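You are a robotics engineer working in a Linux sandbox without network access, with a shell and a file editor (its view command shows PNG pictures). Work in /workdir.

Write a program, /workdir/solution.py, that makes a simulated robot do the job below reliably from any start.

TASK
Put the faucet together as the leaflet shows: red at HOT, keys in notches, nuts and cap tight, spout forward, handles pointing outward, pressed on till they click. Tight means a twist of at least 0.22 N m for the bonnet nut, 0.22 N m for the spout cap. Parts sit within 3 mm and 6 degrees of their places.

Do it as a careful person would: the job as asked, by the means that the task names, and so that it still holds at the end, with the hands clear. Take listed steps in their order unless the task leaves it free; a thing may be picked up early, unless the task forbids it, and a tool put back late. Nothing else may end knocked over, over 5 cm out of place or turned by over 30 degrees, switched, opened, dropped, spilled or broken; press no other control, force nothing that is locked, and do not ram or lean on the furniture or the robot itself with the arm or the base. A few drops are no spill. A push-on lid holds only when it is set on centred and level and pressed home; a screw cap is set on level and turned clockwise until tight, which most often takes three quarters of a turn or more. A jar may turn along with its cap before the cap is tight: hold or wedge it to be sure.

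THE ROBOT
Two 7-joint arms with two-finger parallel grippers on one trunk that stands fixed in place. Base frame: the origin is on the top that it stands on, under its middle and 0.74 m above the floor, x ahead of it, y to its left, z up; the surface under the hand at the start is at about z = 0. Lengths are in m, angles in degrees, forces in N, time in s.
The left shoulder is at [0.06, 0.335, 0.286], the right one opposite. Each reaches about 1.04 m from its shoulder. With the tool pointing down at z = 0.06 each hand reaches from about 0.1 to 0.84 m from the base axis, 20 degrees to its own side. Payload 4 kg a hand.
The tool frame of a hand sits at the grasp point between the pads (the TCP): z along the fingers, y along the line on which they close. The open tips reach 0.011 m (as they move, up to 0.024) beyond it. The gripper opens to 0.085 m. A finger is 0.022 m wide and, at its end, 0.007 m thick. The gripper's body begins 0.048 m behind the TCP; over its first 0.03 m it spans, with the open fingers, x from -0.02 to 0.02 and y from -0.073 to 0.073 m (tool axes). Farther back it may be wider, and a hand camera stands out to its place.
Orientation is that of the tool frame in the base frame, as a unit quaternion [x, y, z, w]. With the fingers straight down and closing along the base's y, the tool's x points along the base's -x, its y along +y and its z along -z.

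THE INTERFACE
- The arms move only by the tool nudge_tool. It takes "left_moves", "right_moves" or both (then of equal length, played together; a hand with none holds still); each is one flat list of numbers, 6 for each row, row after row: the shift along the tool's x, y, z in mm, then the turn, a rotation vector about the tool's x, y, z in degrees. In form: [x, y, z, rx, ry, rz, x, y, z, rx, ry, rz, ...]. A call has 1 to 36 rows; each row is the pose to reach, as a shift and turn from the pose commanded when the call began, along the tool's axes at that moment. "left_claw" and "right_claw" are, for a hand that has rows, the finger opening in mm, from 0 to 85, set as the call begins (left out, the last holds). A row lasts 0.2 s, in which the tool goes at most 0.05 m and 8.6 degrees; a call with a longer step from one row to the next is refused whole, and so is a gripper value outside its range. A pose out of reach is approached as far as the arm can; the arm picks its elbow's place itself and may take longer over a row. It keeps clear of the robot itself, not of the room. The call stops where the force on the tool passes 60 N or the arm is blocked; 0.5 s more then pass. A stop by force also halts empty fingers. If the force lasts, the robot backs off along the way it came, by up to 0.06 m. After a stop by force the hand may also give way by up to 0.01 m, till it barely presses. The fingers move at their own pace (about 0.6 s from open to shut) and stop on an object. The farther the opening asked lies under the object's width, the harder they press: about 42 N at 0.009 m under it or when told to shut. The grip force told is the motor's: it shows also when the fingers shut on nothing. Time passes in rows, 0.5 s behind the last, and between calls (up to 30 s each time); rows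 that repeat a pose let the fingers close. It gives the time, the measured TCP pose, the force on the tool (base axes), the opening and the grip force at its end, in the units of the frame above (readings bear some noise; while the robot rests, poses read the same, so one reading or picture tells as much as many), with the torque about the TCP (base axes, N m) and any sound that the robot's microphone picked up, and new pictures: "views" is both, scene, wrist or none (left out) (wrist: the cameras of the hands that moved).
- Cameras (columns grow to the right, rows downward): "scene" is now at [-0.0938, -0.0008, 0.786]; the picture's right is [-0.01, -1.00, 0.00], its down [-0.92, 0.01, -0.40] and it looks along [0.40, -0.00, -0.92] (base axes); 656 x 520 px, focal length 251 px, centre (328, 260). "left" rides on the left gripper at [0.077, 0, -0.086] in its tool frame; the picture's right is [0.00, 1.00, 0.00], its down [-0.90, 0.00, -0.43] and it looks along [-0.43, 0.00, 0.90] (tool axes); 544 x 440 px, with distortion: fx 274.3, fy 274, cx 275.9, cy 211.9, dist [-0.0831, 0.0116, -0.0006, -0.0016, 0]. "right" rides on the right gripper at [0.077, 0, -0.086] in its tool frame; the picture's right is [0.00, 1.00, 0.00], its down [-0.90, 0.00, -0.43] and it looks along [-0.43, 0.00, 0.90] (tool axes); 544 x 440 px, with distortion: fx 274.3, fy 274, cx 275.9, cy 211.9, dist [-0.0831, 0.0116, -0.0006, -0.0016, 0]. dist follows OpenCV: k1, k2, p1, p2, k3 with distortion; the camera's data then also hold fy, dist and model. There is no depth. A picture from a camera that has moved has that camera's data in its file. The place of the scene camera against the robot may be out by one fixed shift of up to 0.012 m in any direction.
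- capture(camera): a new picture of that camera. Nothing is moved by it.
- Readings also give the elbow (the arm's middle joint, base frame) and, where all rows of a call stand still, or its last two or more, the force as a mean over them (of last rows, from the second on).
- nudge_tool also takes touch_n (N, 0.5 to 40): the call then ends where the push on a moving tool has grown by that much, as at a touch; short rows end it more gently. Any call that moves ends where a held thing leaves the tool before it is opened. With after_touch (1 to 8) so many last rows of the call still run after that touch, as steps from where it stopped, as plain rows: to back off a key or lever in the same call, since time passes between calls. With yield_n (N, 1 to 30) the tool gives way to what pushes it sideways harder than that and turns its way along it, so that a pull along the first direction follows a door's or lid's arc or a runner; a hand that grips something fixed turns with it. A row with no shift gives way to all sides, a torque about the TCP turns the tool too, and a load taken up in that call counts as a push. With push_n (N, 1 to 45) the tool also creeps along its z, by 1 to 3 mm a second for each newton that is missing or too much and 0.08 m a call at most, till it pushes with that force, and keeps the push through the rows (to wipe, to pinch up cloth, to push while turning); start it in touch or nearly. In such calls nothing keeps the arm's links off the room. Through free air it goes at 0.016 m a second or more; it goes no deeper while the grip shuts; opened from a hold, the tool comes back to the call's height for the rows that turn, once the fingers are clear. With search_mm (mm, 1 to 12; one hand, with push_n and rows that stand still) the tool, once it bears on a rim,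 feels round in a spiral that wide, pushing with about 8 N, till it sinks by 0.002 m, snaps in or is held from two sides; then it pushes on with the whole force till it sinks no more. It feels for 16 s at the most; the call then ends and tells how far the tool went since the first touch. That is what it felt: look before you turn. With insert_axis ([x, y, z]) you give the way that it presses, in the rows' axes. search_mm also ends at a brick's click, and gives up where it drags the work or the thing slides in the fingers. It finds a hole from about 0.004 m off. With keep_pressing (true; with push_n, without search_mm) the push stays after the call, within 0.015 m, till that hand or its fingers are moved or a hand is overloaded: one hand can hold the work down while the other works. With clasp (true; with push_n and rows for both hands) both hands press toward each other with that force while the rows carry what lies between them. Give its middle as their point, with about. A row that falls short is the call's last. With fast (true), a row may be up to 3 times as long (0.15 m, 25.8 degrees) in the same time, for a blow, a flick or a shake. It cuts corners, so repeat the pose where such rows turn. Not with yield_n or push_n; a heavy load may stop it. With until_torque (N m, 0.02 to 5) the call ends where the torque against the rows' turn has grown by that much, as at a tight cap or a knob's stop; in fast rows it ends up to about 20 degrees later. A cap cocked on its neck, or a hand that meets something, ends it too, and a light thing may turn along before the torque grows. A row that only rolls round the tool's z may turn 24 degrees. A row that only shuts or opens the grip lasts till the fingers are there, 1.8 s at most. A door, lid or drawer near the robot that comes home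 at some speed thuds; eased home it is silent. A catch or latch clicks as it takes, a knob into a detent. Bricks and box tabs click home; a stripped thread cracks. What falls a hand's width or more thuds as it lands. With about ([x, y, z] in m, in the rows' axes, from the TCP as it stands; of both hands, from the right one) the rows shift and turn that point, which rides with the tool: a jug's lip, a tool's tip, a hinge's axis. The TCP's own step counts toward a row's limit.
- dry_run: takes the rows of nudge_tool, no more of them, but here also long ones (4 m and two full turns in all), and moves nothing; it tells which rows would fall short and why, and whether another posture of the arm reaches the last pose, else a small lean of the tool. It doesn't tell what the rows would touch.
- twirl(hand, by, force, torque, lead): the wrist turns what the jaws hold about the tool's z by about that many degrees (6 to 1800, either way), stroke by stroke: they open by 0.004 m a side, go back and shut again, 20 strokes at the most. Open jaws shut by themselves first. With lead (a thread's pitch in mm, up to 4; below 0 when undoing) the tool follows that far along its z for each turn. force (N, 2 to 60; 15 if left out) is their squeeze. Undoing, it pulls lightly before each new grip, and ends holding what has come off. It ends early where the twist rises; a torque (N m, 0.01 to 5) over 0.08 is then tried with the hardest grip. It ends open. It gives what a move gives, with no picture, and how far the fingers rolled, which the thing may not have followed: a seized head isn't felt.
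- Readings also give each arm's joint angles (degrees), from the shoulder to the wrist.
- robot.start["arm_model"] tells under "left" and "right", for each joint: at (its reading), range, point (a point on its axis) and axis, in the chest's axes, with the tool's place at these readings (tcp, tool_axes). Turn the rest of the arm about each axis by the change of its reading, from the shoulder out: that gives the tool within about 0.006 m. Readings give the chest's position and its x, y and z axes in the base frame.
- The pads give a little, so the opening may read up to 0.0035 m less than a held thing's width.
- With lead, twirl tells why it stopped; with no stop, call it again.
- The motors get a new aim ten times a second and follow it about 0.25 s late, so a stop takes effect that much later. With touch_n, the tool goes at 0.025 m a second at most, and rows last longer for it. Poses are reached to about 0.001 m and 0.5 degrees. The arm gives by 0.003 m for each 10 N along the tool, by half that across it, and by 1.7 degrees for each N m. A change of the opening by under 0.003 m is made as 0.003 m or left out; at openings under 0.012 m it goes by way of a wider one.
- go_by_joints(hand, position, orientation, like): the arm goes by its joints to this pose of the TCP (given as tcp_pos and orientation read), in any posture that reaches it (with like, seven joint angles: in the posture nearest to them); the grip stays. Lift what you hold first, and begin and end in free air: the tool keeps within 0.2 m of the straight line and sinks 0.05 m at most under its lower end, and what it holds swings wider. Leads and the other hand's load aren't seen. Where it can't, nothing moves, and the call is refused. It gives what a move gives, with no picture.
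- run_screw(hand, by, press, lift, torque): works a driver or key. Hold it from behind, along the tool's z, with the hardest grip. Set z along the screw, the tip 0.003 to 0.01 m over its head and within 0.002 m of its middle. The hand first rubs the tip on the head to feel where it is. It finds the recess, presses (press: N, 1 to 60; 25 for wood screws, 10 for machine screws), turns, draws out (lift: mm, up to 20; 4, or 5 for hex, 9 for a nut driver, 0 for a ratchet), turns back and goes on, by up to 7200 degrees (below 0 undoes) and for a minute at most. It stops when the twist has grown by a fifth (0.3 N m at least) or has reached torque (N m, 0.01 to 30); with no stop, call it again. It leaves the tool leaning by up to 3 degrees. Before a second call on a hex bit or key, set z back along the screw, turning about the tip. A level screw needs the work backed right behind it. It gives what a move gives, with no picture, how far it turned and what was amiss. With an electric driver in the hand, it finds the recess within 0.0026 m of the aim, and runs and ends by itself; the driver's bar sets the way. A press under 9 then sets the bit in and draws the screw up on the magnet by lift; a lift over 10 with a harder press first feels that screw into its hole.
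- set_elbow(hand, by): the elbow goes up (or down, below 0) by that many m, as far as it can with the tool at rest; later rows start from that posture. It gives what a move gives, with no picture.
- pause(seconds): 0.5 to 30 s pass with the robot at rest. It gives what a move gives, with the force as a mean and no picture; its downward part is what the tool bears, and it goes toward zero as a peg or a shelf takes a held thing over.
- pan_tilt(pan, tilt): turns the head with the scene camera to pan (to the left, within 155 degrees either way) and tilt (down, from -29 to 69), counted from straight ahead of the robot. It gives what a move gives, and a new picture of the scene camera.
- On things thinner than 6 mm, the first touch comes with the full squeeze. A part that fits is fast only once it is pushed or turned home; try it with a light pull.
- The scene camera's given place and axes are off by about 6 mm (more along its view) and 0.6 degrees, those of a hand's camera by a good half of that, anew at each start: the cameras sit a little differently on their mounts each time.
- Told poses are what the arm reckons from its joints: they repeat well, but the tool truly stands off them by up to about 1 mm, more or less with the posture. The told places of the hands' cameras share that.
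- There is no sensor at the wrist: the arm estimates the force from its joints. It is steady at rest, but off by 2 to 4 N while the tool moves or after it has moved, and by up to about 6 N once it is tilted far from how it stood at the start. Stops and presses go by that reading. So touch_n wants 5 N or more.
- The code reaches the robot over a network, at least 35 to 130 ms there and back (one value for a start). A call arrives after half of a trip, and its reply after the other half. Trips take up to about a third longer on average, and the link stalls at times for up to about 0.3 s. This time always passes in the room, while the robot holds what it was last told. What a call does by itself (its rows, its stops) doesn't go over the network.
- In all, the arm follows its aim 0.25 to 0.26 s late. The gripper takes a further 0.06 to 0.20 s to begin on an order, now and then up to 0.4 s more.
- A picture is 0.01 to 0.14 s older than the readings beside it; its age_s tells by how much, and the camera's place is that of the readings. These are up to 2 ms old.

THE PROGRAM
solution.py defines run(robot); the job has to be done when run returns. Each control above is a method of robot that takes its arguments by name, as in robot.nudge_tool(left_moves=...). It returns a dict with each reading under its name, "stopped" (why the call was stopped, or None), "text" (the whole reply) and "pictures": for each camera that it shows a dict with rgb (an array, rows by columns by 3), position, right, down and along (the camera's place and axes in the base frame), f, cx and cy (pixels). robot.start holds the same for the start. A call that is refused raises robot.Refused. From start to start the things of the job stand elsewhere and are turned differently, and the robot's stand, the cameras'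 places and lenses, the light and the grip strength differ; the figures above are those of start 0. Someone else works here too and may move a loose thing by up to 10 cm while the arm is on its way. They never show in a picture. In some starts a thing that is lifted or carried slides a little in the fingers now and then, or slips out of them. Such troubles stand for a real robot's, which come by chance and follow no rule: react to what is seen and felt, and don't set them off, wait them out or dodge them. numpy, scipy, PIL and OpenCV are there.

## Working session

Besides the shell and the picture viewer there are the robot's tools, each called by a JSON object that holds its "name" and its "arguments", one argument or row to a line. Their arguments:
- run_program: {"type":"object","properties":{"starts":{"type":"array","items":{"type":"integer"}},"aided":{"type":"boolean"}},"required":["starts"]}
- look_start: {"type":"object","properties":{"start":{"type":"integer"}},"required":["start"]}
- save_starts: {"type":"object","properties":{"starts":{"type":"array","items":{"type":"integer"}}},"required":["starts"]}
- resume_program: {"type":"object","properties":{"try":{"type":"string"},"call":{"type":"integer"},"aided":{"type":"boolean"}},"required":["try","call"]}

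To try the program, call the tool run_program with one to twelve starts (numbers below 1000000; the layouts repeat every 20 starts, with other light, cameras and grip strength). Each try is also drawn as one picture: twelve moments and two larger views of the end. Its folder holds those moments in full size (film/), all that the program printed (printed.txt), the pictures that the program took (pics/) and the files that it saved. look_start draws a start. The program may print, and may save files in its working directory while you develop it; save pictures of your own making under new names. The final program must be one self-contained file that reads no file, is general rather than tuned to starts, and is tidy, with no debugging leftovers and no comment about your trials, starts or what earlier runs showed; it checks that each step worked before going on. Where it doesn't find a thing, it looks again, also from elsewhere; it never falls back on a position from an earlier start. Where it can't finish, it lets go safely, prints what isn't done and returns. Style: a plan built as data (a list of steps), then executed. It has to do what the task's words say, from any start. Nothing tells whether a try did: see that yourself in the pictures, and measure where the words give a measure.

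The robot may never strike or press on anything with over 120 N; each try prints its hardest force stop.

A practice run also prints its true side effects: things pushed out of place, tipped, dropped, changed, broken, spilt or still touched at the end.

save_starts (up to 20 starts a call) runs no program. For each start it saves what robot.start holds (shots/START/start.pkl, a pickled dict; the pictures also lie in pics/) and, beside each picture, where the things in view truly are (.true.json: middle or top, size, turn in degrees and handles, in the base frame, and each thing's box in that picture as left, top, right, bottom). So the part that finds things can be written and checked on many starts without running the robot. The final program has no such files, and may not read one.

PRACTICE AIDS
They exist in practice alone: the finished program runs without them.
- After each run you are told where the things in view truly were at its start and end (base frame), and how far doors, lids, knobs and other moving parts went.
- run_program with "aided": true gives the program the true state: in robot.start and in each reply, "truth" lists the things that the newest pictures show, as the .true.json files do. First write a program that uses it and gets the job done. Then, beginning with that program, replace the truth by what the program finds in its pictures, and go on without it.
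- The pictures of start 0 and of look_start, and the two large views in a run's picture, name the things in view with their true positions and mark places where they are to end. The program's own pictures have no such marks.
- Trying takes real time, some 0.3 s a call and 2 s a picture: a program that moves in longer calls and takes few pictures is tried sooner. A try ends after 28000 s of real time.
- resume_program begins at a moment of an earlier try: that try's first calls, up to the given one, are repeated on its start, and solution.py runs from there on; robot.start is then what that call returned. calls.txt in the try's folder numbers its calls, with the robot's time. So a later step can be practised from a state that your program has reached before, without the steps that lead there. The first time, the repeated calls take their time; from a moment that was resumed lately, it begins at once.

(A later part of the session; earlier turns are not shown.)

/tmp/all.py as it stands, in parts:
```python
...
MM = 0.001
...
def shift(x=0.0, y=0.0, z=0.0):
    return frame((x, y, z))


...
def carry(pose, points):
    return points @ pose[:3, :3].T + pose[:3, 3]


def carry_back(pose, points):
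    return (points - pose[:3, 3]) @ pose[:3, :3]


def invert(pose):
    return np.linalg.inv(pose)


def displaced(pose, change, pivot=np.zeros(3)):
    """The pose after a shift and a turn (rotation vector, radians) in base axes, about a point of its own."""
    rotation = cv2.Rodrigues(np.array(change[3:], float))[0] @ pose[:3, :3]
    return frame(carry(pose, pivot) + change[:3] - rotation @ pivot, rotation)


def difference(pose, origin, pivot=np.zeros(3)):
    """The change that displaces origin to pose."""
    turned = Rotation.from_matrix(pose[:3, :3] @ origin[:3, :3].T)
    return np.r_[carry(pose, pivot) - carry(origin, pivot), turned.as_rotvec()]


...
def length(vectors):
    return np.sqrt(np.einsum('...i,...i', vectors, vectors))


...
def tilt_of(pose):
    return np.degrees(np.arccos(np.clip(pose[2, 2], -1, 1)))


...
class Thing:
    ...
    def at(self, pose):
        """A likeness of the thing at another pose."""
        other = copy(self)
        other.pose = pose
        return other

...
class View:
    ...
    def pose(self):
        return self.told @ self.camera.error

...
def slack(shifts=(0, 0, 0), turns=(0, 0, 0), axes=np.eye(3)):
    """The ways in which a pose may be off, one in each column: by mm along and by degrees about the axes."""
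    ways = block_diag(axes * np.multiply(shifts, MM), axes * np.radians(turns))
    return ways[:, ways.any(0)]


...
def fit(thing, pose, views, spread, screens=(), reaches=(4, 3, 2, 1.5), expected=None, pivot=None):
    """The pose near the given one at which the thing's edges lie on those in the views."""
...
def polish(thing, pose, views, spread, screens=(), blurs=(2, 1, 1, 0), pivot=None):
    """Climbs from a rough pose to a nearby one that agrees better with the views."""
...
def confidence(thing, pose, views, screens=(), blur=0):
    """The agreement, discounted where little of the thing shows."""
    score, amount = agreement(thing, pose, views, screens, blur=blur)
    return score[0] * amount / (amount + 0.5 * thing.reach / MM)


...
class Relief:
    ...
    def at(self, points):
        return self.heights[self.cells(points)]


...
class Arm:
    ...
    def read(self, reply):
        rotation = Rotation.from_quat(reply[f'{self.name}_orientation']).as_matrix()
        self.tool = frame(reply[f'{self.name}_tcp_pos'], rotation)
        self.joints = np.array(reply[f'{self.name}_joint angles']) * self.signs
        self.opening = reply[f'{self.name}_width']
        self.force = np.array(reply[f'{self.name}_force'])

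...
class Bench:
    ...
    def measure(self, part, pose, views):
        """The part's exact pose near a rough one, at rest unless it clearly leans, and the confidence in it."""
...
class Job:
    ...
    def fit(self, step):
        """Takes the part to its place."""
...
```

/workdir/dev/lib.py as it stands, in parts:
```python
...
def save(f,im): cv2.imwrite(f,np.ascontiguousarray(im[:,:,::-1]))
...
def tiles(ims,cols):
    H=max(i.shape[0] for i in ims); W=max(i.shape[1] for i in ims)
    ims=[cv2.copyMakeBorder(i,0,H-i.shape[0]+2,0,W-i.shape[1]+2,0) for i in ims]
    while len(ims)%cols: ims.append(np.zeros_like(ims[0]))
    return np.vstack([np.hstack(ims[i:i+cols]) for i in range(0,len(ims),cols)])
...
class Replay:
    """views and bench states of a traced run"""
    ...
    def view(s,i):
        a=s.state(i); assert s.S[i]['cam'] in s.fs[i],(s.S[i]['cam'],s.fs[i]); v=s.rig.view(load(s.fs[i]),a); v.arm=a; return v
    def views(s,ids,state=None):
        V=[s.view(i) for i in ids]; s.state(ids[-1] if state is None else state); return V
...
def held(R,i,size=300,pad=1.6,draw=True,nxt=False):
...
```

```bash
cd /workdir && cat src/e_*.py
```

```text
# ---------------------------------------------------------------- matching models to pictures

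def slack(shifts=(0, 0, 0), turns=(0, 0, 0), axes=np.eye(3)):
    """The ways in which a pose may be off, one in each column: by mm along and by degrees about the axes."""
    ways = block_diag(axes * np.multiply(shifts, MM), axes * np.radians(turns))
    return ways[:, ways.any(0)]


def showing(thing, pose, view, screens=(), count=200):
    """The edges, spots and spot colours of a thing that neither the robot nor one of the screens hides in a view."""
    edges, spots, colours = thing.seen_from(view.eye, pose, count)
    points = np.vstack([edges[:, :3], spots])
    shows = view.shows(points)
    for screen in screens:
        shows[shows] = ~screen.hides(carry_back(screen.pose, points[shows]), carry_back(screen.pose, view.eye))
    on_edge, on_spot = shows[:len(edges)], shows[len(edges):]
    return edges[on_edge], spots[on_spot], colours[on_spot]


def edge_equations(edges, view, reach):
    """For each edge point: its distance to the picture's edge, how that changes as it moves, and its weight."""
    points, normals = edges[:, :3], view.normals(edges)
    offsets, clear = view.edge_offsets(points, normals, reach)
    moved = view.project(points[:, None] + 0.1 * MM * np.eye(3)) - view.project(points)[:, None]
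    gradients = np.einsum('ijk,ik->ij', moved, normals) / (0.1 * MM)
    covered = len(np.unique(np.round(view.project(points) / 4), axis=0))
    return offsets, gradients, clear * covered / len(points)


def robust_solution(table, spread, pull, scale):
    """The change within spread of pull that best solves rows of (offset, weight, gradient), discounting outliers."""
    offsets, weights, rows = table[:, 0], table[:, 1], table[:, 2:] @ spread
    prior, amounts = np.linalg.lstsq(spread, pull, rcond=None)[0], np.zeros(spread.shape[1])
    for width in np.geomspace(3 * scale, scale, 5):
        trusted = rows.T * weights / (1 + ((offsets - rows @ amounts) / width) ** 2) ** 2
        amounts = np.linalg.solve(trusted @ rows + np.eye(len(amounts)), trusted @ offsets + prior)
    return spread @ amounts


def fit(thing, pose, views, spread, screens=(), reaches=(4, 3, 2, 1.5), expected=None, pivot=None):
    """The pose near the given one at which the thing's edges lie on those in the views."""
    expected, pivot = pose if expected is None else expected, thing.middle if pivot is None else pivot
    for reach in reaches:
        equations = [np.empty((0, 8))]
        for view in views:
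            edges = showing(thing, pose, view, screens, 300)[0]
            if len(edges):
                offsets, gradients, weights = edge_equations(edges, view, reach)
                levers = edges[:, :3] - carry(pose, pivot)
                equations.append(np.c_[offsets, weights, gradients, np.cross(levers, gradients)])
        change = robust_solution(np.vstack(equations), spread, difference(expected, pose, pivot), reach / 2)
        pose = displaced(pose, change, pivot)
    return pose


def sighting(thing, pose, view, reach):
    """Rows of (offset, weight, change with the thing's pose, change with the camera's) for the thing's edges."""
    edges = showing(thing, pose, view, count=600)[0]
    if not len(edges):
        return np.empty((0, 14))
    offsets, gradients, weights = edge_equations(edges, view, reach)
    axes, points = view.pose[:3, :3], edges[:, :3]
    return np.c_[offsets, weights, gradients, np.cross(points - pose[:3, 3], gradients),
                 -gradients @ axes, -np.cross(points - view.eye, gradients) @ axes]


def aim_by_fingers(fingers, views):
    """Shifts a hand's camera to where its open fingers show that it is."""
    found = []
    for view, spread in itertools.product(views, (3, 5)):
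        tool = view.told @ invert(CAMERA_MOUNT)
        pose = polish(fingers, tool, [view], slack((spread,) * 3), blurs=(2, 2, 1, 1, 0))
        found.append((agreement(fingers, pose, [view])[0][0], (tool - pose)[:3, 3] @ view.pose[:3, :3]))
    views[0].camera.error = views[0].camera.error @ frame(max(found, key=lambda each: each[0])[1])


def calibrate(thing, views, spread, fingers=None):
    """Finds the pose of a fixed thing together with the mounting error of the camera that took the views.
    The told place of each view, and that of the fingers in it, may be a little off on its own."""
    camera, expected = views[0].camera, thing.pose
    own = [slack((0.4, 0.4, 0.4), (0.1, 0.1, 0.1))] * len(views)
    own += [slack((0.2, 0.2, 0.2), (0.3, 0.3, 0.1))] if fingers else []
    spread = block_diag(spread, slack((3, 3, 5), (0.45, 0.45, 0.45)), *own)
    for reach in (8, 6, 4, 3, 2, 1.5, 1.5):
        tables = [sighting(thing, thing.pose, view, reach) for view in views]
        singly = [table[:, 2:8] for table in tables]
        if fingers:
            table = np.vstack([sighting(fingers, view.told @ invert(CAMERA_MOUNT), view, reach) for view in views])
            table[:, 2:8] = 0
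            about_tool = np.cross(table[:, 8:11], invert(CAMERA_MOUNT)[:3, 3])
            tables, singly = tables + [table], singly + [np.c_[table[:, 8:11], table[:, 11:] + about_tool]]
        pull = np.r_[difference(expected, thing.pose), difference(np.eye(4), camera.error), np.zeros(6 * len(own))]
        change = robust_solution(np.c_[np.vstack(tables), block_diag(*singly)], spread, pull, reach / 2)
        thing.pose = displaced(thing.pose, change[:6])
        camera.error = camera.error @ displaced(np.eye(4), change[6:12])


def agreement(thing, pose, views, screens=(), changes=np.zeros((1, 6)), blur=0):
    """How well the views agree with the thing at each change of a pose (0 to 1), and how many pixels say so.
    In blurred views, edges or colours may each give a lead; in sharp ones, both have to agree."""
    centre, turns = carry(pose, thing.middle), Rotation.from_rotvec(changes[:, 3:]).as_matrix()
    total, amount = np.zeros(len(changes)), 0
    for view in views:
        edges, spots, colours = showing(thing, pose, view, screens, 110)
        if len(edges) < 6:
            continue
        points = np.vstack([edges[:, :3], spots])
        pixels = view.project((points - centre) @ turns.transpose(0, 2, 1) + centre + changes[:, None, :3])
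        nx, ny = view.normals(edges).T
        along = sample(view.lines()[blur], pixels[:, :len(edges)]) * np.c_[nx * nx - ny * ny, 2 * nx * ny]
        score = along.sum(2).mean(1)
        if len(spots):
            weight, hues = view.colour_weight, np.mean([
                view.likeness(colour, pixels[:, len(edges):][:, colours == colour]).mean(1)
                for colour in set(colours)], 0)
            either, both = (1 - weight) * score + weight * hues, np.maximum(score, 0) ** (1 - weight) * hues ** weight
            score = either if blur else both
        covered = len(np.unique(np.round(view.project(edges[:, :3]) / 2), axis=0))
        total, amount = total + covered * score, amount + covered
    return total / max(amount, 1), amount


def polish(thing, pose, views, spread, screens=(), blurs=(2, 1, 1, 0), pivot=None):
    """Climbs from a rough pose to a nearby one that agrees better with the views."""
    random = np.random.default_rng(0)
    for blur in blurs:
        changes = random.normal(size=(300, spread.shape[1])) @ spread.T
        changes[0] = 0
        if pivot is not None:
            changes[:, :3] += np.cross(changes[:, 3:], pose[:3, :3] @ (thing.middle - pivot))
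        scores = agreement(thing, pose, views, screens, changes, blur)[0]
        pose, spread = displaced(pose, changes[np.argmax(scores)], thing.middle), 0.5 * spread
    return pose


def confidence(thing, pose, views, screens=(), blur=0):
    """The agreement, discounted where little of the thing shows."""
    score, amount = agreement(thing, pose, views, screens, blur=blur)
    return score[0] * amount / (amount + 0.5 * thing.reach / MM)


def overspill(thing, pose, views, screens):
    """How much of the thing's main colour shows just outside its outline, where no screen accounts for it."""
    found = [np.zeros(10)]
    for view in views if thing.colour != 'chrome' else ():
        points, tangents = np.hsplit(showing(thing, pose, view, screens, 60)[0], 2)
        aside = unit(np.cross(tangents, view.eye - points)) * (1.5 * MM + 2.5 * view.pixel_size(points))[:, None]
        rays = np.vstack([points + aside, points - aside]) - view.eye
        behind = view.eye - rays * view.eye[2] / np.minimum(rays[:, 2:], -MM)
        behind = behind[view.shows(behind)]
        for other, place in [(thing, pose)] + [(screen, screen.pose) for screen in screens]:
            behind = behind[~other.hides(carry_back(place, behind), carry_back(place, view.eye))]
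        if len(behind):
            found.append(view.likeness(thing.colour, view.project(behind)[None])[0])
    return np.concatenate(found).mean()


def merit(thing, pose, views, screens, blur=0):
    """The confidence, less what speaks for there being more of the thing than its outline holds."""
    return confidence(thing, pose, views, screens, blur) - max(overspill(thing, pose, views, screens) - 0.12, 0)


def find_key(thing, pose, views):
    """The pose, turned about the thing's axis so that its white key is where the views show it, or None."""
    spins, top = np.arange(0, 360, 3), thing.key.middle + (0.7 * MM, 0, thing.key.shapes[0].half[2])
    local, evidence = np.array([carry(turn(Z, spin), top) for spin in spins]), 0
    for view in views:
        points = carry(pose, np.array([local, local * (1.4, 1.4, 1)]))
        pale, beyond = np.log(sample(view.rgb.min(2) + np.float32(12), view.project(points)))
        contrast = np.clip(pale - np.max([np.roll(pale, 7), np.roll(pale, -7), beyond], 0), -0.1, 0.5)
        evidence = evidence + contrast * view.shows(points[0]) * ~thing.hides(local, carry_back(pose, view.eye))
    evidence = evidence + np.roll(evidence, 1) + np.roll(evidence, -1)
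    if evidence.max() < 0.4:
        return None
    core = Thing('core', thing.shapes)
    core.pose, about_axis = pose, slack(turns=(0, 0, 4), axes=pose[:3, :3])
    return fit(thing.key, pose @ turn(Z, spins[np.argmax(evidence)]), views, about_axis, [core], (2, 1.5), pivot=0 * Z)


def best_views(point, views, count=3):
    return sorted((view for view in views if view.shows(point)), key=lambda view: view.pixel_size(point))[:count]


class Relief:
    """The heights of the things' tops round a point."""
    PITCH, CELLS = 2 * MM, 160

    def __init__(self, things, centre):
        self.corner, self.heights = centre[:2] - self.PITCH * self.CELLS / 2, np.zeros((self.CELLS, self.CELLS))
        for thing in things:
            points = carry(thing.pose, thing.skin[:, :3])
            np.maximum.at(self.heights, self.cells(points), np.where(points[:, 2] < 0.18, points[:, 2], 0))
        self.heights = cv2.morphologyEx(self.heights, cv2.MORPH_CLOSE, np.ones((3, 3)))

    def cells(self, points):
        places = np.clip((points[..., :2] - self.corner) / self.PITCH, 0, self.CELLS - 1).astype(int)
        return places[..., 0], places[..., 1]

    def at(self, points):
        return self.heights[self.cells(points)]


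class Map:
    """Views merged into maps, seen from above, of how well each colour shows at each height over the ground."""

    def __init__(self, things, views, masks, area, pitch, ground):
        axes = [np.arange(low, high, pitch) for low, high in zip(*area)]
        self.views, self.masks, self.pitch, self.shape = views, masks, pitch, (len(axes[0]), len(axes[1]))
        self.cells = grid(*axes, [0])
        self.cells[:, 2] = ground(self.cells)
        self.colours, self.layers = {'chrome'} | {shape.colour for thing in things for shape in thing.shapes}, {}

    def layer(self, level):
        """The map of each colour at one height."""
        if level not in self.layers:
            points, totals, trusts = self.cells + level * 2 * self.pitch * Z, dict.fromkeys(self.colours, 0), 0.1
            for view, mask in zip(self.views, self.masks):
                pixels = view.project(points).reshape(*self.shape, 2).astype(np.float32)
                sharpness = (view.shows(points) * (4 * MM / view.pixel_size(points)) ** 2).reshape(self.shape)
                trust = sample(mask, pixels) * sharpness.astype(np.float32)
                trusts += trust
                for colour in totals:
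                    totals[colour] += trust * view.likeness(colour, pixels)
            self.layers[level] = {colour: np.pad(total / trusts, 60) for colour, total in totals.items()}
        return self.layers[level]

    def mean_over(self, points, colour):
        """For each cell: the colour's mean likeness at the points, counted from that cell."""
        places = np.round(points / self.pitch * (1, 1, 0.5) + (60, 60, 0)).astype(int)
        rows, columns = self.shape
        return sum(self.layer(k)[colour][i:i + rows, j:j + columns] for i, j, k in places) / len(places)

    def blobs(self):
        """The spots at which something shows that is neither table nor wood, and how clearly."""
        shares = np.max([cv2.GaussianBlur(self.layer(level)['chrome'], (0, 0), 2) for level in (1, 2, 3)], 0)
        shares = shares[60:-60, 60:-60].copy()
        peaks = np.flatnonzero((shares == cv2.dilate(shares, np.ones((15, 15)))) & (shares > 0.25))
        return self.cells[peaks] + 0.015 * Z, shares.flat[peaks]

    def likely_poses(self, thing, rest, yaws=(0, 360)):
        """Yields poses at which the maps show the colours of the thing in one of its rests, the best first."""
        rest, found, given = frame(-carry(rest, thing.middle) * (1, 1, 0)) @ rest, [], []
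        points, normals = carry(rest, thing.skin[:, :3]), thing.skin[:, 3:] @ rest[:3, :3].T
        telling = normals[:, 2] > np.where(thing.colours == 'chrome', 0.85, -0.3)
        groups = {colour: thinned((points - MM * normals)[telling & (thing.colours == colour)], 23)
                  for colour in set(thing.colours[telling])}
        main = max(groups, key=lambda colour: np.sum(thing.colours == colour))
        around = points + normals * (1, 1, 0) * (self.pitch + 6 * MM)
        apart_enough = thing.distance(carry_back(rest, around)) > self.pitch + 4 * MM
        halo = thinned(around[(thing.colours == main) & apart_enough], 32)
        symmetric = thing.round and abs(rest[2, 2]) > 0.99
        for yaw in [0] if symmetric else np.arange(*yaws, np.degrees(2.5 * self.pitch / thing.reach)):
            spin = turn(Z, yaw)
            shares = {colour: self.mean_over(carry(spin, spots), colour) for colour, spots in groups.items()}
            shares[main] -= 0.7 * self.mean_over(carry(spin, halo), main)
            scores = np.prod([np.maximum(share, 0) + 0.04 for share in shares.values()], 0) ** (1 / len(shares))
            peaks = np.flatnonzero((scores == cv2.dilate(scores, np.ones((9, 9)))) & (scores > 0.1))
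            found += [(scores.flat[peak], frame(self.cells[peak]) @ spin @ rest) for peak in peaks]
        for _, pose in sorted(found, key=lambda each: -each[0]):
            near = [other for other in given if length(carry(pose - other, thing.middle)) < 4 * self.pitch]
            if len(near) < 3 and all(apart(pose, other)[1] > 50 for other in near):
                given.append(pose)
                yield pose
```

```bash
cd /workdir && grep -n -B14 -A22 "does not go on" runs/020_start206/trace.txt | cut -c1-170 | head -70
```

```text
156-1056.7 #378     nudge_tool stopped in row 5 (left hand): touchch   [-1.1, 0.4, 0.4]
157-1056.7 #378   lowered 26.0
158-1057.7 #380   grip v101 0.48 z 173.3 moved [-0.4 -0.1  0.4 -0.1 -2.1  0. ] 
159-1057.7 #380   socket [-0.8  0.2  0. ] 0.47 
160-1061.0 #382     nudge_tool stopped in row 5 (left hand): touchch   [-0.4, 0.5, 1.7]
161-1061.0 #382   lowered 25.6
162-1062.0 #384   grip v102 0.36 z 170.2 moved [ 3.5  1.2  3.3  0.2 -1.6 -0. ] 
163-1062.0 #384   socket [-0.9  0.1  0.1] 0.50 
164-1065.4 #386     nudge_tool stopped in row 5 (left hand): touchch   [-0.6, 0.1, 0.9]
165-1065.4 #386   lowered 21.8
166-1066.5 #388   grip v103 0.50 z 177.2 moved [-3.1 -1.1 -3.2 -0.2  3.6  0. ] 
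167-1066.5 #388   socket [-0.7  0.3  0. ] 0.54 
168-1069.9 #390     nudge_tool stopped in row 4 (left hand): touchch   [-0.9, 1.6, 0.8]
169-1069.9 #390   lowered 25.4
170:1070.9 #391 SETBACK the spout cap does not go on
171-1077.2 #395   grip v104 0.51 z 33.3 moved [ 0.  -0.  -0.4 -0.2  0.1  0. ] 
172-1081.0 #397     nudge_tool stopped in row 7 (left hand): touchch   [-0.9, 0.4, 1.1]
173-1107.1 #408   found; missing [] v107 cpu 219
174-1118.0 #413     rummage spout cap v109 v108 [170.1  30.   17. ] 0.78 
175-1118.0 #413   inspect spout cap v108 v109 0.78 at [171.1  29.9  33.1] tilt 180  
176-1118.0 #413   move right to [184.7  38.5  20. ] tilt 90 cost 8.6 lean 45>45 open 64
177-1161.6 #419   confirm v110 0.66 
178-1167.2 #422   closed 39.6/39.5
179-1179.0 #425   grip v111 0.63 z 49.2 moved [ 0.5  0.3  0.2  0.  -0.6 -0. ] 
180-1183.2 #427     nudge_tool stopped in row 8 (right hand): touchc   [1.6, 0.0, 3.8]
181-1196.9 #435     rummage spout cap v113 v112 [169.3  30.1  20. ] 0.65 
182-1196.9 #435   inspect spout cap v113 v112 0.48 at [185.6  36.9  17.8] tilt 90  
183-1196.9 #435   move right to [184.7  21.5  20. ] tilt 90 cost 5.1 lean 0>0 open 64
184-1221.8 #438   confirm v114 0.68 
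185-1227.5 #441   closed 40.0/39.5
186-1233.0 #444   grip v115 0.70 z 50.0 moved [ 0.6 -0.1  0.3 -0.  -1.1  0.1] 
187-1252.7 #453     rummage spout cap v117 v116 [169.5  29.7  20. ] 0.59 
188-1252.7 #453   inspect spout cap v116 v117 0.59 at [190.1  31.5  17.7] tilt 90  
189-1252.7 #453   move right to [170.  30.   0.] tilt 0 cost 11.6 lean 47>45 open 64
190-1271.6 #457   confirm v118 0.80 
191-1277.5 #460   closed 39.6/39.5
192-1290.3 #464   grip v119 0.70 z 30.5 moved [ 0.3  0.4  0.2 -0.   0.1  0. ] 
```

```bash
cd /workdir && grep -n -B60 -A6 "does not go on" runs/020_start202/trace.txt | cut -c1-150 | head -90
```

```text
117- 998.4 #319   grip v80 0.54 z 147.9 moved [-1.8  0.2  7.   0.   8.5 -0. ] 
118- 998.4 #319   socket [-0.7  0.3 -0. ] 0.87 
119-1001.8 #321     nudge_tool stopped in row 6 (right hand): touchc   [0.1, 1.0, 1.7]
120-1001.8 #322   grip v81 0.54 z 131.2 moved [-2.2 -0.2  1.1  0.  -1.5 -0. ] 
121-1001.8 #322   lowered 16.9
122-1003.7 #324   grip v82 0.36 z 162.6 moved [ 3.3 -0.1 -8.4 -0.  -7.3  0.1] 
123-1003.7 #324   socket [-0.4  0.3 -0. ] 0.87 
124-1007.2 #326     nudge_tool stopped in row 5 (right hand): touchc   [0.5, 2.4, -1.5]
125-1007.2 #327   grip v83 0.56 z 130.4 moved [-1.5  0.2  7.   0.   8.2  0. ] 
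126-1007.2 #327   lowered 16.1
127-1009.0 #329   grip v84 0.56 z 153.4 moved [-1.  -0.   1.   0.  -0.7 -0.1] 
128-1009.0 #329   socket [-0.7  0.5 -0. ] 0.87 
129-1012.6 #331     nudge_tool stopped in row 6 (right hand): touchc   [0.8, 0.8, 2.2]
130-1012.6 #332   grip v85 0.55 z 131.2 moved [-0.5  0.3  0.6 -0.  -0.2  0. ] 
131-1012.6 #332   lowered 16.9
132-1014.5 #334   grip v86 0.53 z 154.2 moved [ 0.  -0.1 -0.2  0.   0.1 -0. ] 
133-1014.5 #334   socket [-0.6  0.4 -0. ] 0.86 
134-1018.1 #336     nudge_tool stopped in row 7 (right hand): touchc   [-1.3, -0.4, 0.5]
135-1018.1 #337   grip v87 0.56 z 131.2 moved [-0.4 -0.2 -0.1 -0.  -0.2 -0. ] 
136-1018.1 #337   lowered 16.8
137-1020.0 #339   grip v88 0.54 z 154.1 moved [ 0.2 -0.2  0.   0.  -0.   0.1] 
138-1020.0 #339   socket [-0.7  0.4 -0. ] 0.85 
139-1023.8 #341     nudge_tool stopped in row 7 (right hand): touchc   [-1.3, 0.4, 0.9]
140-1023.8 #342   grip v89 0.35 z 138.3 moved [ 3.8 -0.  -7.8 -0.  -6.6  0. ] 
141-1023.8 #342   lowered 24.0
142-1025.7 #344   grip v90 0.55 z 148.2 moved [-2.8 -0.   6.5  0.   7.1 -0. ] 
143-1025.7 #344   socket [-0.5  0.4  0. ] 0.87 
144-1029.5 #346     nudge_tool stopped in row 6 (right hand): touchc   [1.0, 1.1, 1.9]
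145-1029.5 #347   grip v91 0.55 z 131.1 moved [-1.2  0.1  1.2  0.  -0.9 -0.1] 
146-1029.5 #347   lowered 16.8
147-1031.5 #349   grip v92 0.38 z 161.9 moved [ 3.7 -0.1 -8.  -0.  -6.6  0.1] 
148-1031.5 #349   socket [-0.7  0.7  0.1] 0.86 
149-1035.0 #351     nudge_tool stopped in row 5 (right hand): touchc   [0.4, 2.1, -1.3]
150-1035.0 #352   grip v93 0.54 z 129.9 moved [-3.4  0.2  7.3  0.   6.5  0. ] 
151-1035.0 #352   lowered 15.5
152-1037.2 #354   grip v94 0.53 z 155.6 moved [ 1.4 -0.3 -0.8  0.   1.  -0.1] 
153-1037.2 #354   socket [-0.4  0.4 -0. ] 0.89 
154-1041.0 #356     nudge_tool stopped in row 6 (right hand): touchc   [-0.6, 1.4, 1.0]
155-1041.0 #357   grip v95 0.38 z 138.2 moved [ 1.7  0.2 -6.2 -0.  -7.2  0. ] 
156-1041.0 #357   lowered 23.8
157-1042.9 #359   grip v96 0.54 z 148.3 moved [-2.   0.1  6.5  0.   7.1 -0.1] 
158-1042.9 #359   socket [-0.5  0.4  0. ] 0.87 
159-1046.3 #361     nudge_tool stopped in row 5 (right hand): touchc   [-0.6, 0.4, -1.5]
160-1046.3 #362   grip v97 0.39 z 141.0 moved [ 1.4  0.  -6.5 -0.  -7.   0.1] 
161-1046.3 #362   lowered 26.7
162-1048.1 #364   grip v98 0.43 z 154.3 moved [ 1.  -0.2  0.1  0.  -0.1  0. ] 
163-1048.1 #364   socket [-0.5  0.4 -0. ] 0.88 
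164-1051.6 #366     nudge_tool stopped in row 4 (right hand): touchc   [-0.9, 1.3, 1.4]
165-1051.6 #367   grip v99 0.51 z 132.5 moved [-2.4  0.3  6.4  0.   6.7 -0. ] 
166-1051.6 #367   lowered 18.1
167-1053.5 #369   grip v100 0.55 z 152.8 moved [-1.9 -0.1  1.3  0.  -1.   0. ] 
168-1053.5 #369   socket [-0.6  0.5  0. ] 0.86 
169-1057.5 #371     nudge_tool stopped in row 7 (right hand): touchc   [0.9, 0.7, -2.0]
170-1057.5 #372   grip v101 0.55 z 131.1 moved [-0.4 -0.3 -0.5 -0.  -0.8  0.1] 
171-1057.5 #372   lowered 16.7
172-1059.4 #374   grip v102 0.43 z 161.6 moved [ 4.3  0.2 -7.2 -0.  -5.  -0.1] 
173-1059.4 #374   socket [-0.6  0.4 -0. ] 0.88 
174-1062.9 #376     nudge_tool stopped in row 6 (right hand): touchc   [-0.5, 1.9, 0.3]
175-1062.9 #377   grip v103 0.37 z 135.5 moved [-1.5  0.  -0.2 -0.  -0.1 -0. ] 
176-1062.9 #377   lowered 21.1
177:1064.9 #378 SETBACK the blue handle does not go on
178-1071.7 #382   grip v104 0.44 z 29.5 moved [ 1.3  0.1 -0.1 -0.  -0.2  0.1] 
179-1075.5 #384     nudge_tool stopped in row 8 (right hand): touchc   [-1.2, 0.7, 0.4]
180-1100.0 #394   found; missing [] v107 cpu 179
181-1110.0 #399   inspect blue handle v108 v109 0.67 at [143.8   0.8  -0.1] tilt 0  
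182-1110.0 #399   move right final cost 3.3 lean 0>0 open 37
183-1120.0 #403   confirm v110 0.80 
```

```bash
cd /workdir && cat > /tmp/t81.py <<'EOF'
exec(open('/workdir/dev/lib.py').read())
import re
from multiprocessing import Pool
def one(d):
    out=[]
    try: R=Replay(os.path.basename(d))
    except Exception as e: return out
    for line in open(d+'/trace.txt'):
        m=re.search(r'inspect (spout cap|bonnet nut) ((?:v\d+ )+)([\d.]+) at \[(.*?)\] tilt (\d+)(.*)',line)
        if not m: continue
        ids=[int(x[1:]) for x in m[2].split()]; at=np.array(m[4].split(),float)*MM; tilt=int(m[5])
        if at[2]>0.08 or 15<tilt<165 or max(ids)+1>=len(R.S): continue
        try: V=R.views(sorted(ids),max(ids)+1)
        except Exception as e: continue
        c=[p for p in R.b.parts if p.name==m[1] and p.pose is not None]
        if not c: continue
        p=min(c,key=lambda p:length(p.pose[:3,3]-at))
        if length(p.pose[:3,3]-at)>0.003: continue
        s0,p0=R.b.measure(p,p.pose,V)
        s1,p1=R.b.measure(p,displaced(p.pose,np.r_[0,0,0,np.pi,0,0],p.middle),V)
        out.append((os.path.basename(d),m[1],ids,tilt,round(s0,2),round(s1,2),round(tilt_of(p1)),m[6].strip()[-14:]))
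    return out
ds=[d for d in sorted(glob.glob('/workdir/runs/0*')) if os.path.exists(d+'/views.pkl') and os.path.basename(d)[:3]>='016']
with Pool(8) as P: res=sum(P.map(one,ds),[])
pickle.dump(res,open('/tmp/t81.pkl','wb'))
print(len(res))
for r in sorted(res,key=lambda r:r[4]-r[5])[:25]: print(r)
EOF
nproc; ls -d runs/* | cut -c6-8 | uniq -c | tr '\n' ' '; timeout 550 python3 /tmp/t81.py
```

```text
2
      1 002       1 003       1 004       1 005       1 006       1 007       1 008       1 009       1 010       2 011      12 012       2 013       6 014       2 015       8 016       9 017       9 018       9 020 115
('020_start206', 'spout cap', [88, 89], 0, np.float64(0.68), np.float64(0.76), 180, '')
('017_start0', 'bonnet nut', [89, 88, 87, 86], 9, np.float64(0.45), np.float64(0.49), 148, '56.7] tilt 9/0')
('018_start107', 'spout cap', [60, 61], 0, np.float64(0.71), np.float64(0.61), 154, '')
('020_start202', 'spout cap', [58, 59], 0, np.float64(0.75), np.float64(0.65), 165, '')
('017_start17', 'bonnet nut', [88, 87], 180, np.float64(0.77), np.float64(0.64), 0, '] tilt 180/180')
('016_start6', 'spout cap', [79, 80], 0, np.float64(0.69), np.float64(0.55), 160, '-0.6] tilt 0/0')
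('018_start110', 'spout cap', [69, 70], 0, np.float64(0.73), np.float64(0.58), 166, '')
('016_start12', 'spout cap', [106, 107], 0, np.float64(0.7), np.float64(0.54), 176, ' 0.4] tilt 0/0')
('020_start206', 'spout cap', [120, 121], 0, np.float64(0.71), np.float64(0.55), 178, '')
('018_start118', 'spout cap', [70, 69], 0, np.float64(0.59), np.float64(0.43), 177, '')
('016_start9', 'spout cap', [83, 84], 0, np.float64(0.73), np.float64(0.57), 179, '-0.1] tilt 0/0')
('018_start105', 'spout cap', [60, 61], 0, np.float64(0.65), np.float64(0.49), 168, '')
('020_start206', 'spout cap', [108, 109], 180, np.float64(0.78), np.float64(0.62), 8, '')
('020_start209', 'spout cap', [66, 67], 0, np.float64(0.75), np.float64(0.59), 168, '')
('020_start212', 'spout cap', [62, 63], 0, np.float64(0.73), np.float64(0.57), 179, '')
('018_start113', 'spout cap', [62, 63], 0, np.float64(0.71), np.float64(0.54), 159, '')
('016_start4', 'spout cap', [59, 60], 0, np.float64(0.74), np.float64(0.57), 169, ' 0.6] tilt 0/0')
('020_start206', 'spout cap', [80, 81], 180, np.float64(0.78), np.float64(0.61), 15, '')
('020_start215', 'spout cap', [60, 61], 0, np.float64(0.67), np.float64(0.5), 179, '')
('016_start16', 'spout cap', [103, 104], 0, np.float64(0.72), np.float64(0.54), 159, ' 0.9] tilt 0/0')
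('017_start3', 'bonnet nut', [59, 60], 180, np.float64(0.68), np.float64(0.5), 0, '] tilt 180/180')
('018_start108', 'spout cap', [58, 59], 0, np.float64(0.78), np.float64(0.6), 179, '')
('020_start203', 'spout cap', [99, 98], 0, np.float64(0.65), np.float64(0.47), 180, '')
('017_start8', 'spout cap', [156, 157], 0, np.float64(0.72), np.float64(0.53), 179, ' 0.4] tilt 0/0')
('020_start204', 'spout cap', [61, 62], 0, np.float64(0.69), np.float64(0.5), 165, '')
```

```bash
cd /workdir && sed -n 104,117p runs/020_start202/trace.txt | cut -c1-150; cat > /tmp/t82.py <<'EOF'
exec(open('/workdir/dev/lib.py').read())
R=Replay('020_start202')
first=None
for i in range(76,104):
    v=R.view(i); arm=v.arm
    if arm is None or arm.load is None: continue
    if first is None: first=arm.grip
    arm.first_grip=first; b=R.b
    part, axes, screens, views = arm.load, arm.tool[:3, :3], b.screens(arm.load), [v]
    v.colour_weight, reaches = 0.1, (3, 2, 1.5)
    taken, pads = arm.tool @ arm.first_grip, carry_back(arm.first_grip, 0.015 * Z)
    poses = [fit(part, taken, views, slack((1, 0.5, 0.4), (0.3, 0.7, 0.3), axes), screens, reaches, pivot=pads)]
    for pose in (taken, arm.tool @ arm.grip, shift(z=-7 * MM) @ taken):
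        for scale in (1, 0.5):
            pose = polish(part, pose, views, scale * slack((1.5, 0, 3), (0, 6, 0), axes), screens, pivot=pads)
        poses.append(fit(part, pose, views, slack((1, 0.5, 2), (0.3, 4, 0.3), axes), screens, reaches, pivot=pads))
    print(i,' | '.join(f"{confidence(part,p,views,screens):.2f} {(carry(p-poses[0],pads)@axes*1000)[[0,2]].round(0)} {np.degrees(difference(invert(arm.tool)@p,first)[4]):.0f}" for p in poses))
save('/tmp/o.png',tiles([held(R,i,400,nxt=True) for i in (78,80,81,82,83,85)],3))
EOF
python3 /tmp/t82.py
```

```text
 931.3 #287   inspect red handle v72 v73 0.68 at [399.5  -8.9 114.7] tilt 0  
 936.1 #290   confirm v74 0.72 
 942.7 #293     nudge_tool None snap  [-3.1, 4.7, 19.3]
 944.2 #294 BLUE HANDLE CLICKED ON AT COLD, OUTWARD [wall 1495 cpu 147 rss 368]
 956.9 #299   inspect blue handle v75 v76 0.64 at [323.1 292.2   9.4] tilt 0  
 956.9 #299   move right final cost 3.4 lean 0>0 open 37
 972.5 #305   confirm v77 0.73 
 977.7 #308   closed 12.9/12.7
 992.9 #314   grip v78 0.54 z 146.2 moved [-1.4 -0.   7.4  0.   7.9 -0.1] 
 992.9 #314   socket [-0.7  0.3  0. ] 0.86 
 996.8 #316     nudge_tool stopped in row 6 (right hand): touchc   [0.8, 1.1, 2.2]
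 996.8 #317   grip v79 0.36 z 138.9 moved [ 2.5 -0.1 -7.1 -0.  -7.7  0. ] 
 996.8 #317   lowered 24.6
 998.4 #319   grip v80 0.54 z 147.9 moved [-1.8  0.2  7.   0.   8.5 -0. ] 
78 0.34 [0. 0.] -0 | 0.54 [-6.  4.] 8 | 0.54 [-6.  4.] 8 | 0.56 [-11.  10.] 6
79 0.36 [0. 0.] 0 | 0.55 [-8.  5.] 7 | 0.55 [-11.  10.] 3 | 0.55 [-10.   9.] 4
80 0.29 [0. 0.] -0 | 0.54 [-6.  4.] 8 | 0.54 [-6.  3.] 9 | 0.55 [-9.  9.] 5
81 0.31 [0. 0.] -0 | 0.54 [-7.  5.] 7 | 0.54 [-10.  10.] 4 | 0.56 [-9.  9.] 4
82 0.36 [0. 0.] -0 | 0.53 [-7.  5.] 8 | 0.57 [-12.  13.] 1 | 0.54 [-9.  9.] 5
83 0.33 [0. 0.] 0 | 0.56 [-6.  4.] 8 | 0.56 [-5.  3.] 8 | 0.56 [-11.   9.] 6
84 0.28 [0. 0.] 0 | 0.56 [-5.  5.] 7 | 0.55 [-6.  7.] 6 | 0.55 [-11.  11.] 5
85 0.31 [0. 0.] 0 | 0.55 [-7.  5.] 7 | 0.55 [-9. 10.] 4 | 0.55 [-9.  9.] 4
86 0.35 [0. 0.] 0 | 0.53 [-6.  5.] 7 | 0.56 [-10.  11.] 3 | 0.56 [-9.  9.] 4
87 0.32 [0. 0.] 0 | 0.56 [-7.  5.] 7 | 0.57 [-11.  13.] 1 | 0.54 [-9.  9.] 4
88 0.32 [0. 0.] 0 | 0.54 [-6.  5.] 7 | 0.56 [-9.  9.] 4 | 0.57 [-8.  8.] 5
89 0.35 [0. 0.] 1 | 0.54 [-7.  5.] 7 | 0.56 [-12.  12.] 1 | 0.55 [-11.  11.] 2
90 0.32 [0. 0.] -0 | 0.55 [-6.  5.] 7 | 0.55 [-5.  4.] 8 | 0.57 [-9. 10.] 3
91 0.32 [0. 0.] -0 | 0.55 [-7.  5.] 7 | 0.55 [-9. 10.] 3 | 0.54 [-9.  9.] 3
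92 0.38 [0. 0.] 0 | 0.55 [-7.  4.] 7 | 0.56 [-11.  10.] 3 | 0.56 [-9.  7.] 5
93 0.35 [0. 0.] 0 | 0.54 [-7.  5.] 6 | 0.54 [-6.  4.] 7 | 0.54 [-10.  11.] 2
94 0.36 [0. 0.] 0 | 0.53 [-5.  3.] 8 | 0.56 [-10.  11.] 1 | 0.55 [-9. 10.] 2
95 0.38 [0. 0.] 0 | 0.55 [-7.  5.] 7 | 0.55 [-10.   9.] 3 | 0.54 [-10.   9.] 3
96 0.31 [0. 0.] 0 | 0.54 [-6.  4.] 7 | 0.54 [-5.  3.] 8 | 0.55 [-9. 10.] 3
97 0.39 [0. 0.] 1 | 0.54 [-6.  5.] 7 | 0.54 [-9.  9.] 3 | 0.55 [-9. 10.] 2
98 0.43 [0. 0.] 0 | 0.54 [-7.  4.] 7 | 0.54 [-7.  4.] 7 | 0.56 [-11.  11.] 2
99 0.32 [0. 0.] 0 | 0.51 [-5.  3.] 7 | 0.51 [-5.  3.] 7 | 0.54 [-11.  11.] 4
100 0.36 [0. 0.] 0 | 0.55 [-7.  5.] 6 | 0.55 [-9.  8.] 4 | 0.55 [-9.  8.] 4
101 0.32 [0. 0.] 0 | 0.55 [-6.  5.] 5 | 0.58 [-11.  14.] -2 | 0.56 [-10.  11.] 1
102 0.43 [0. 0.] 0 | 0.55 [-7.  4.] 6 | 0.59 [-10.  10.] 1 | 0.57 [-10.   9.] 2
103 0.37 [0. 0.] 0 | 0.52 [-6.  4.] 7 | 0.52 [-6.  4.] 7 | 0.54 [-9.  8.] 4
```

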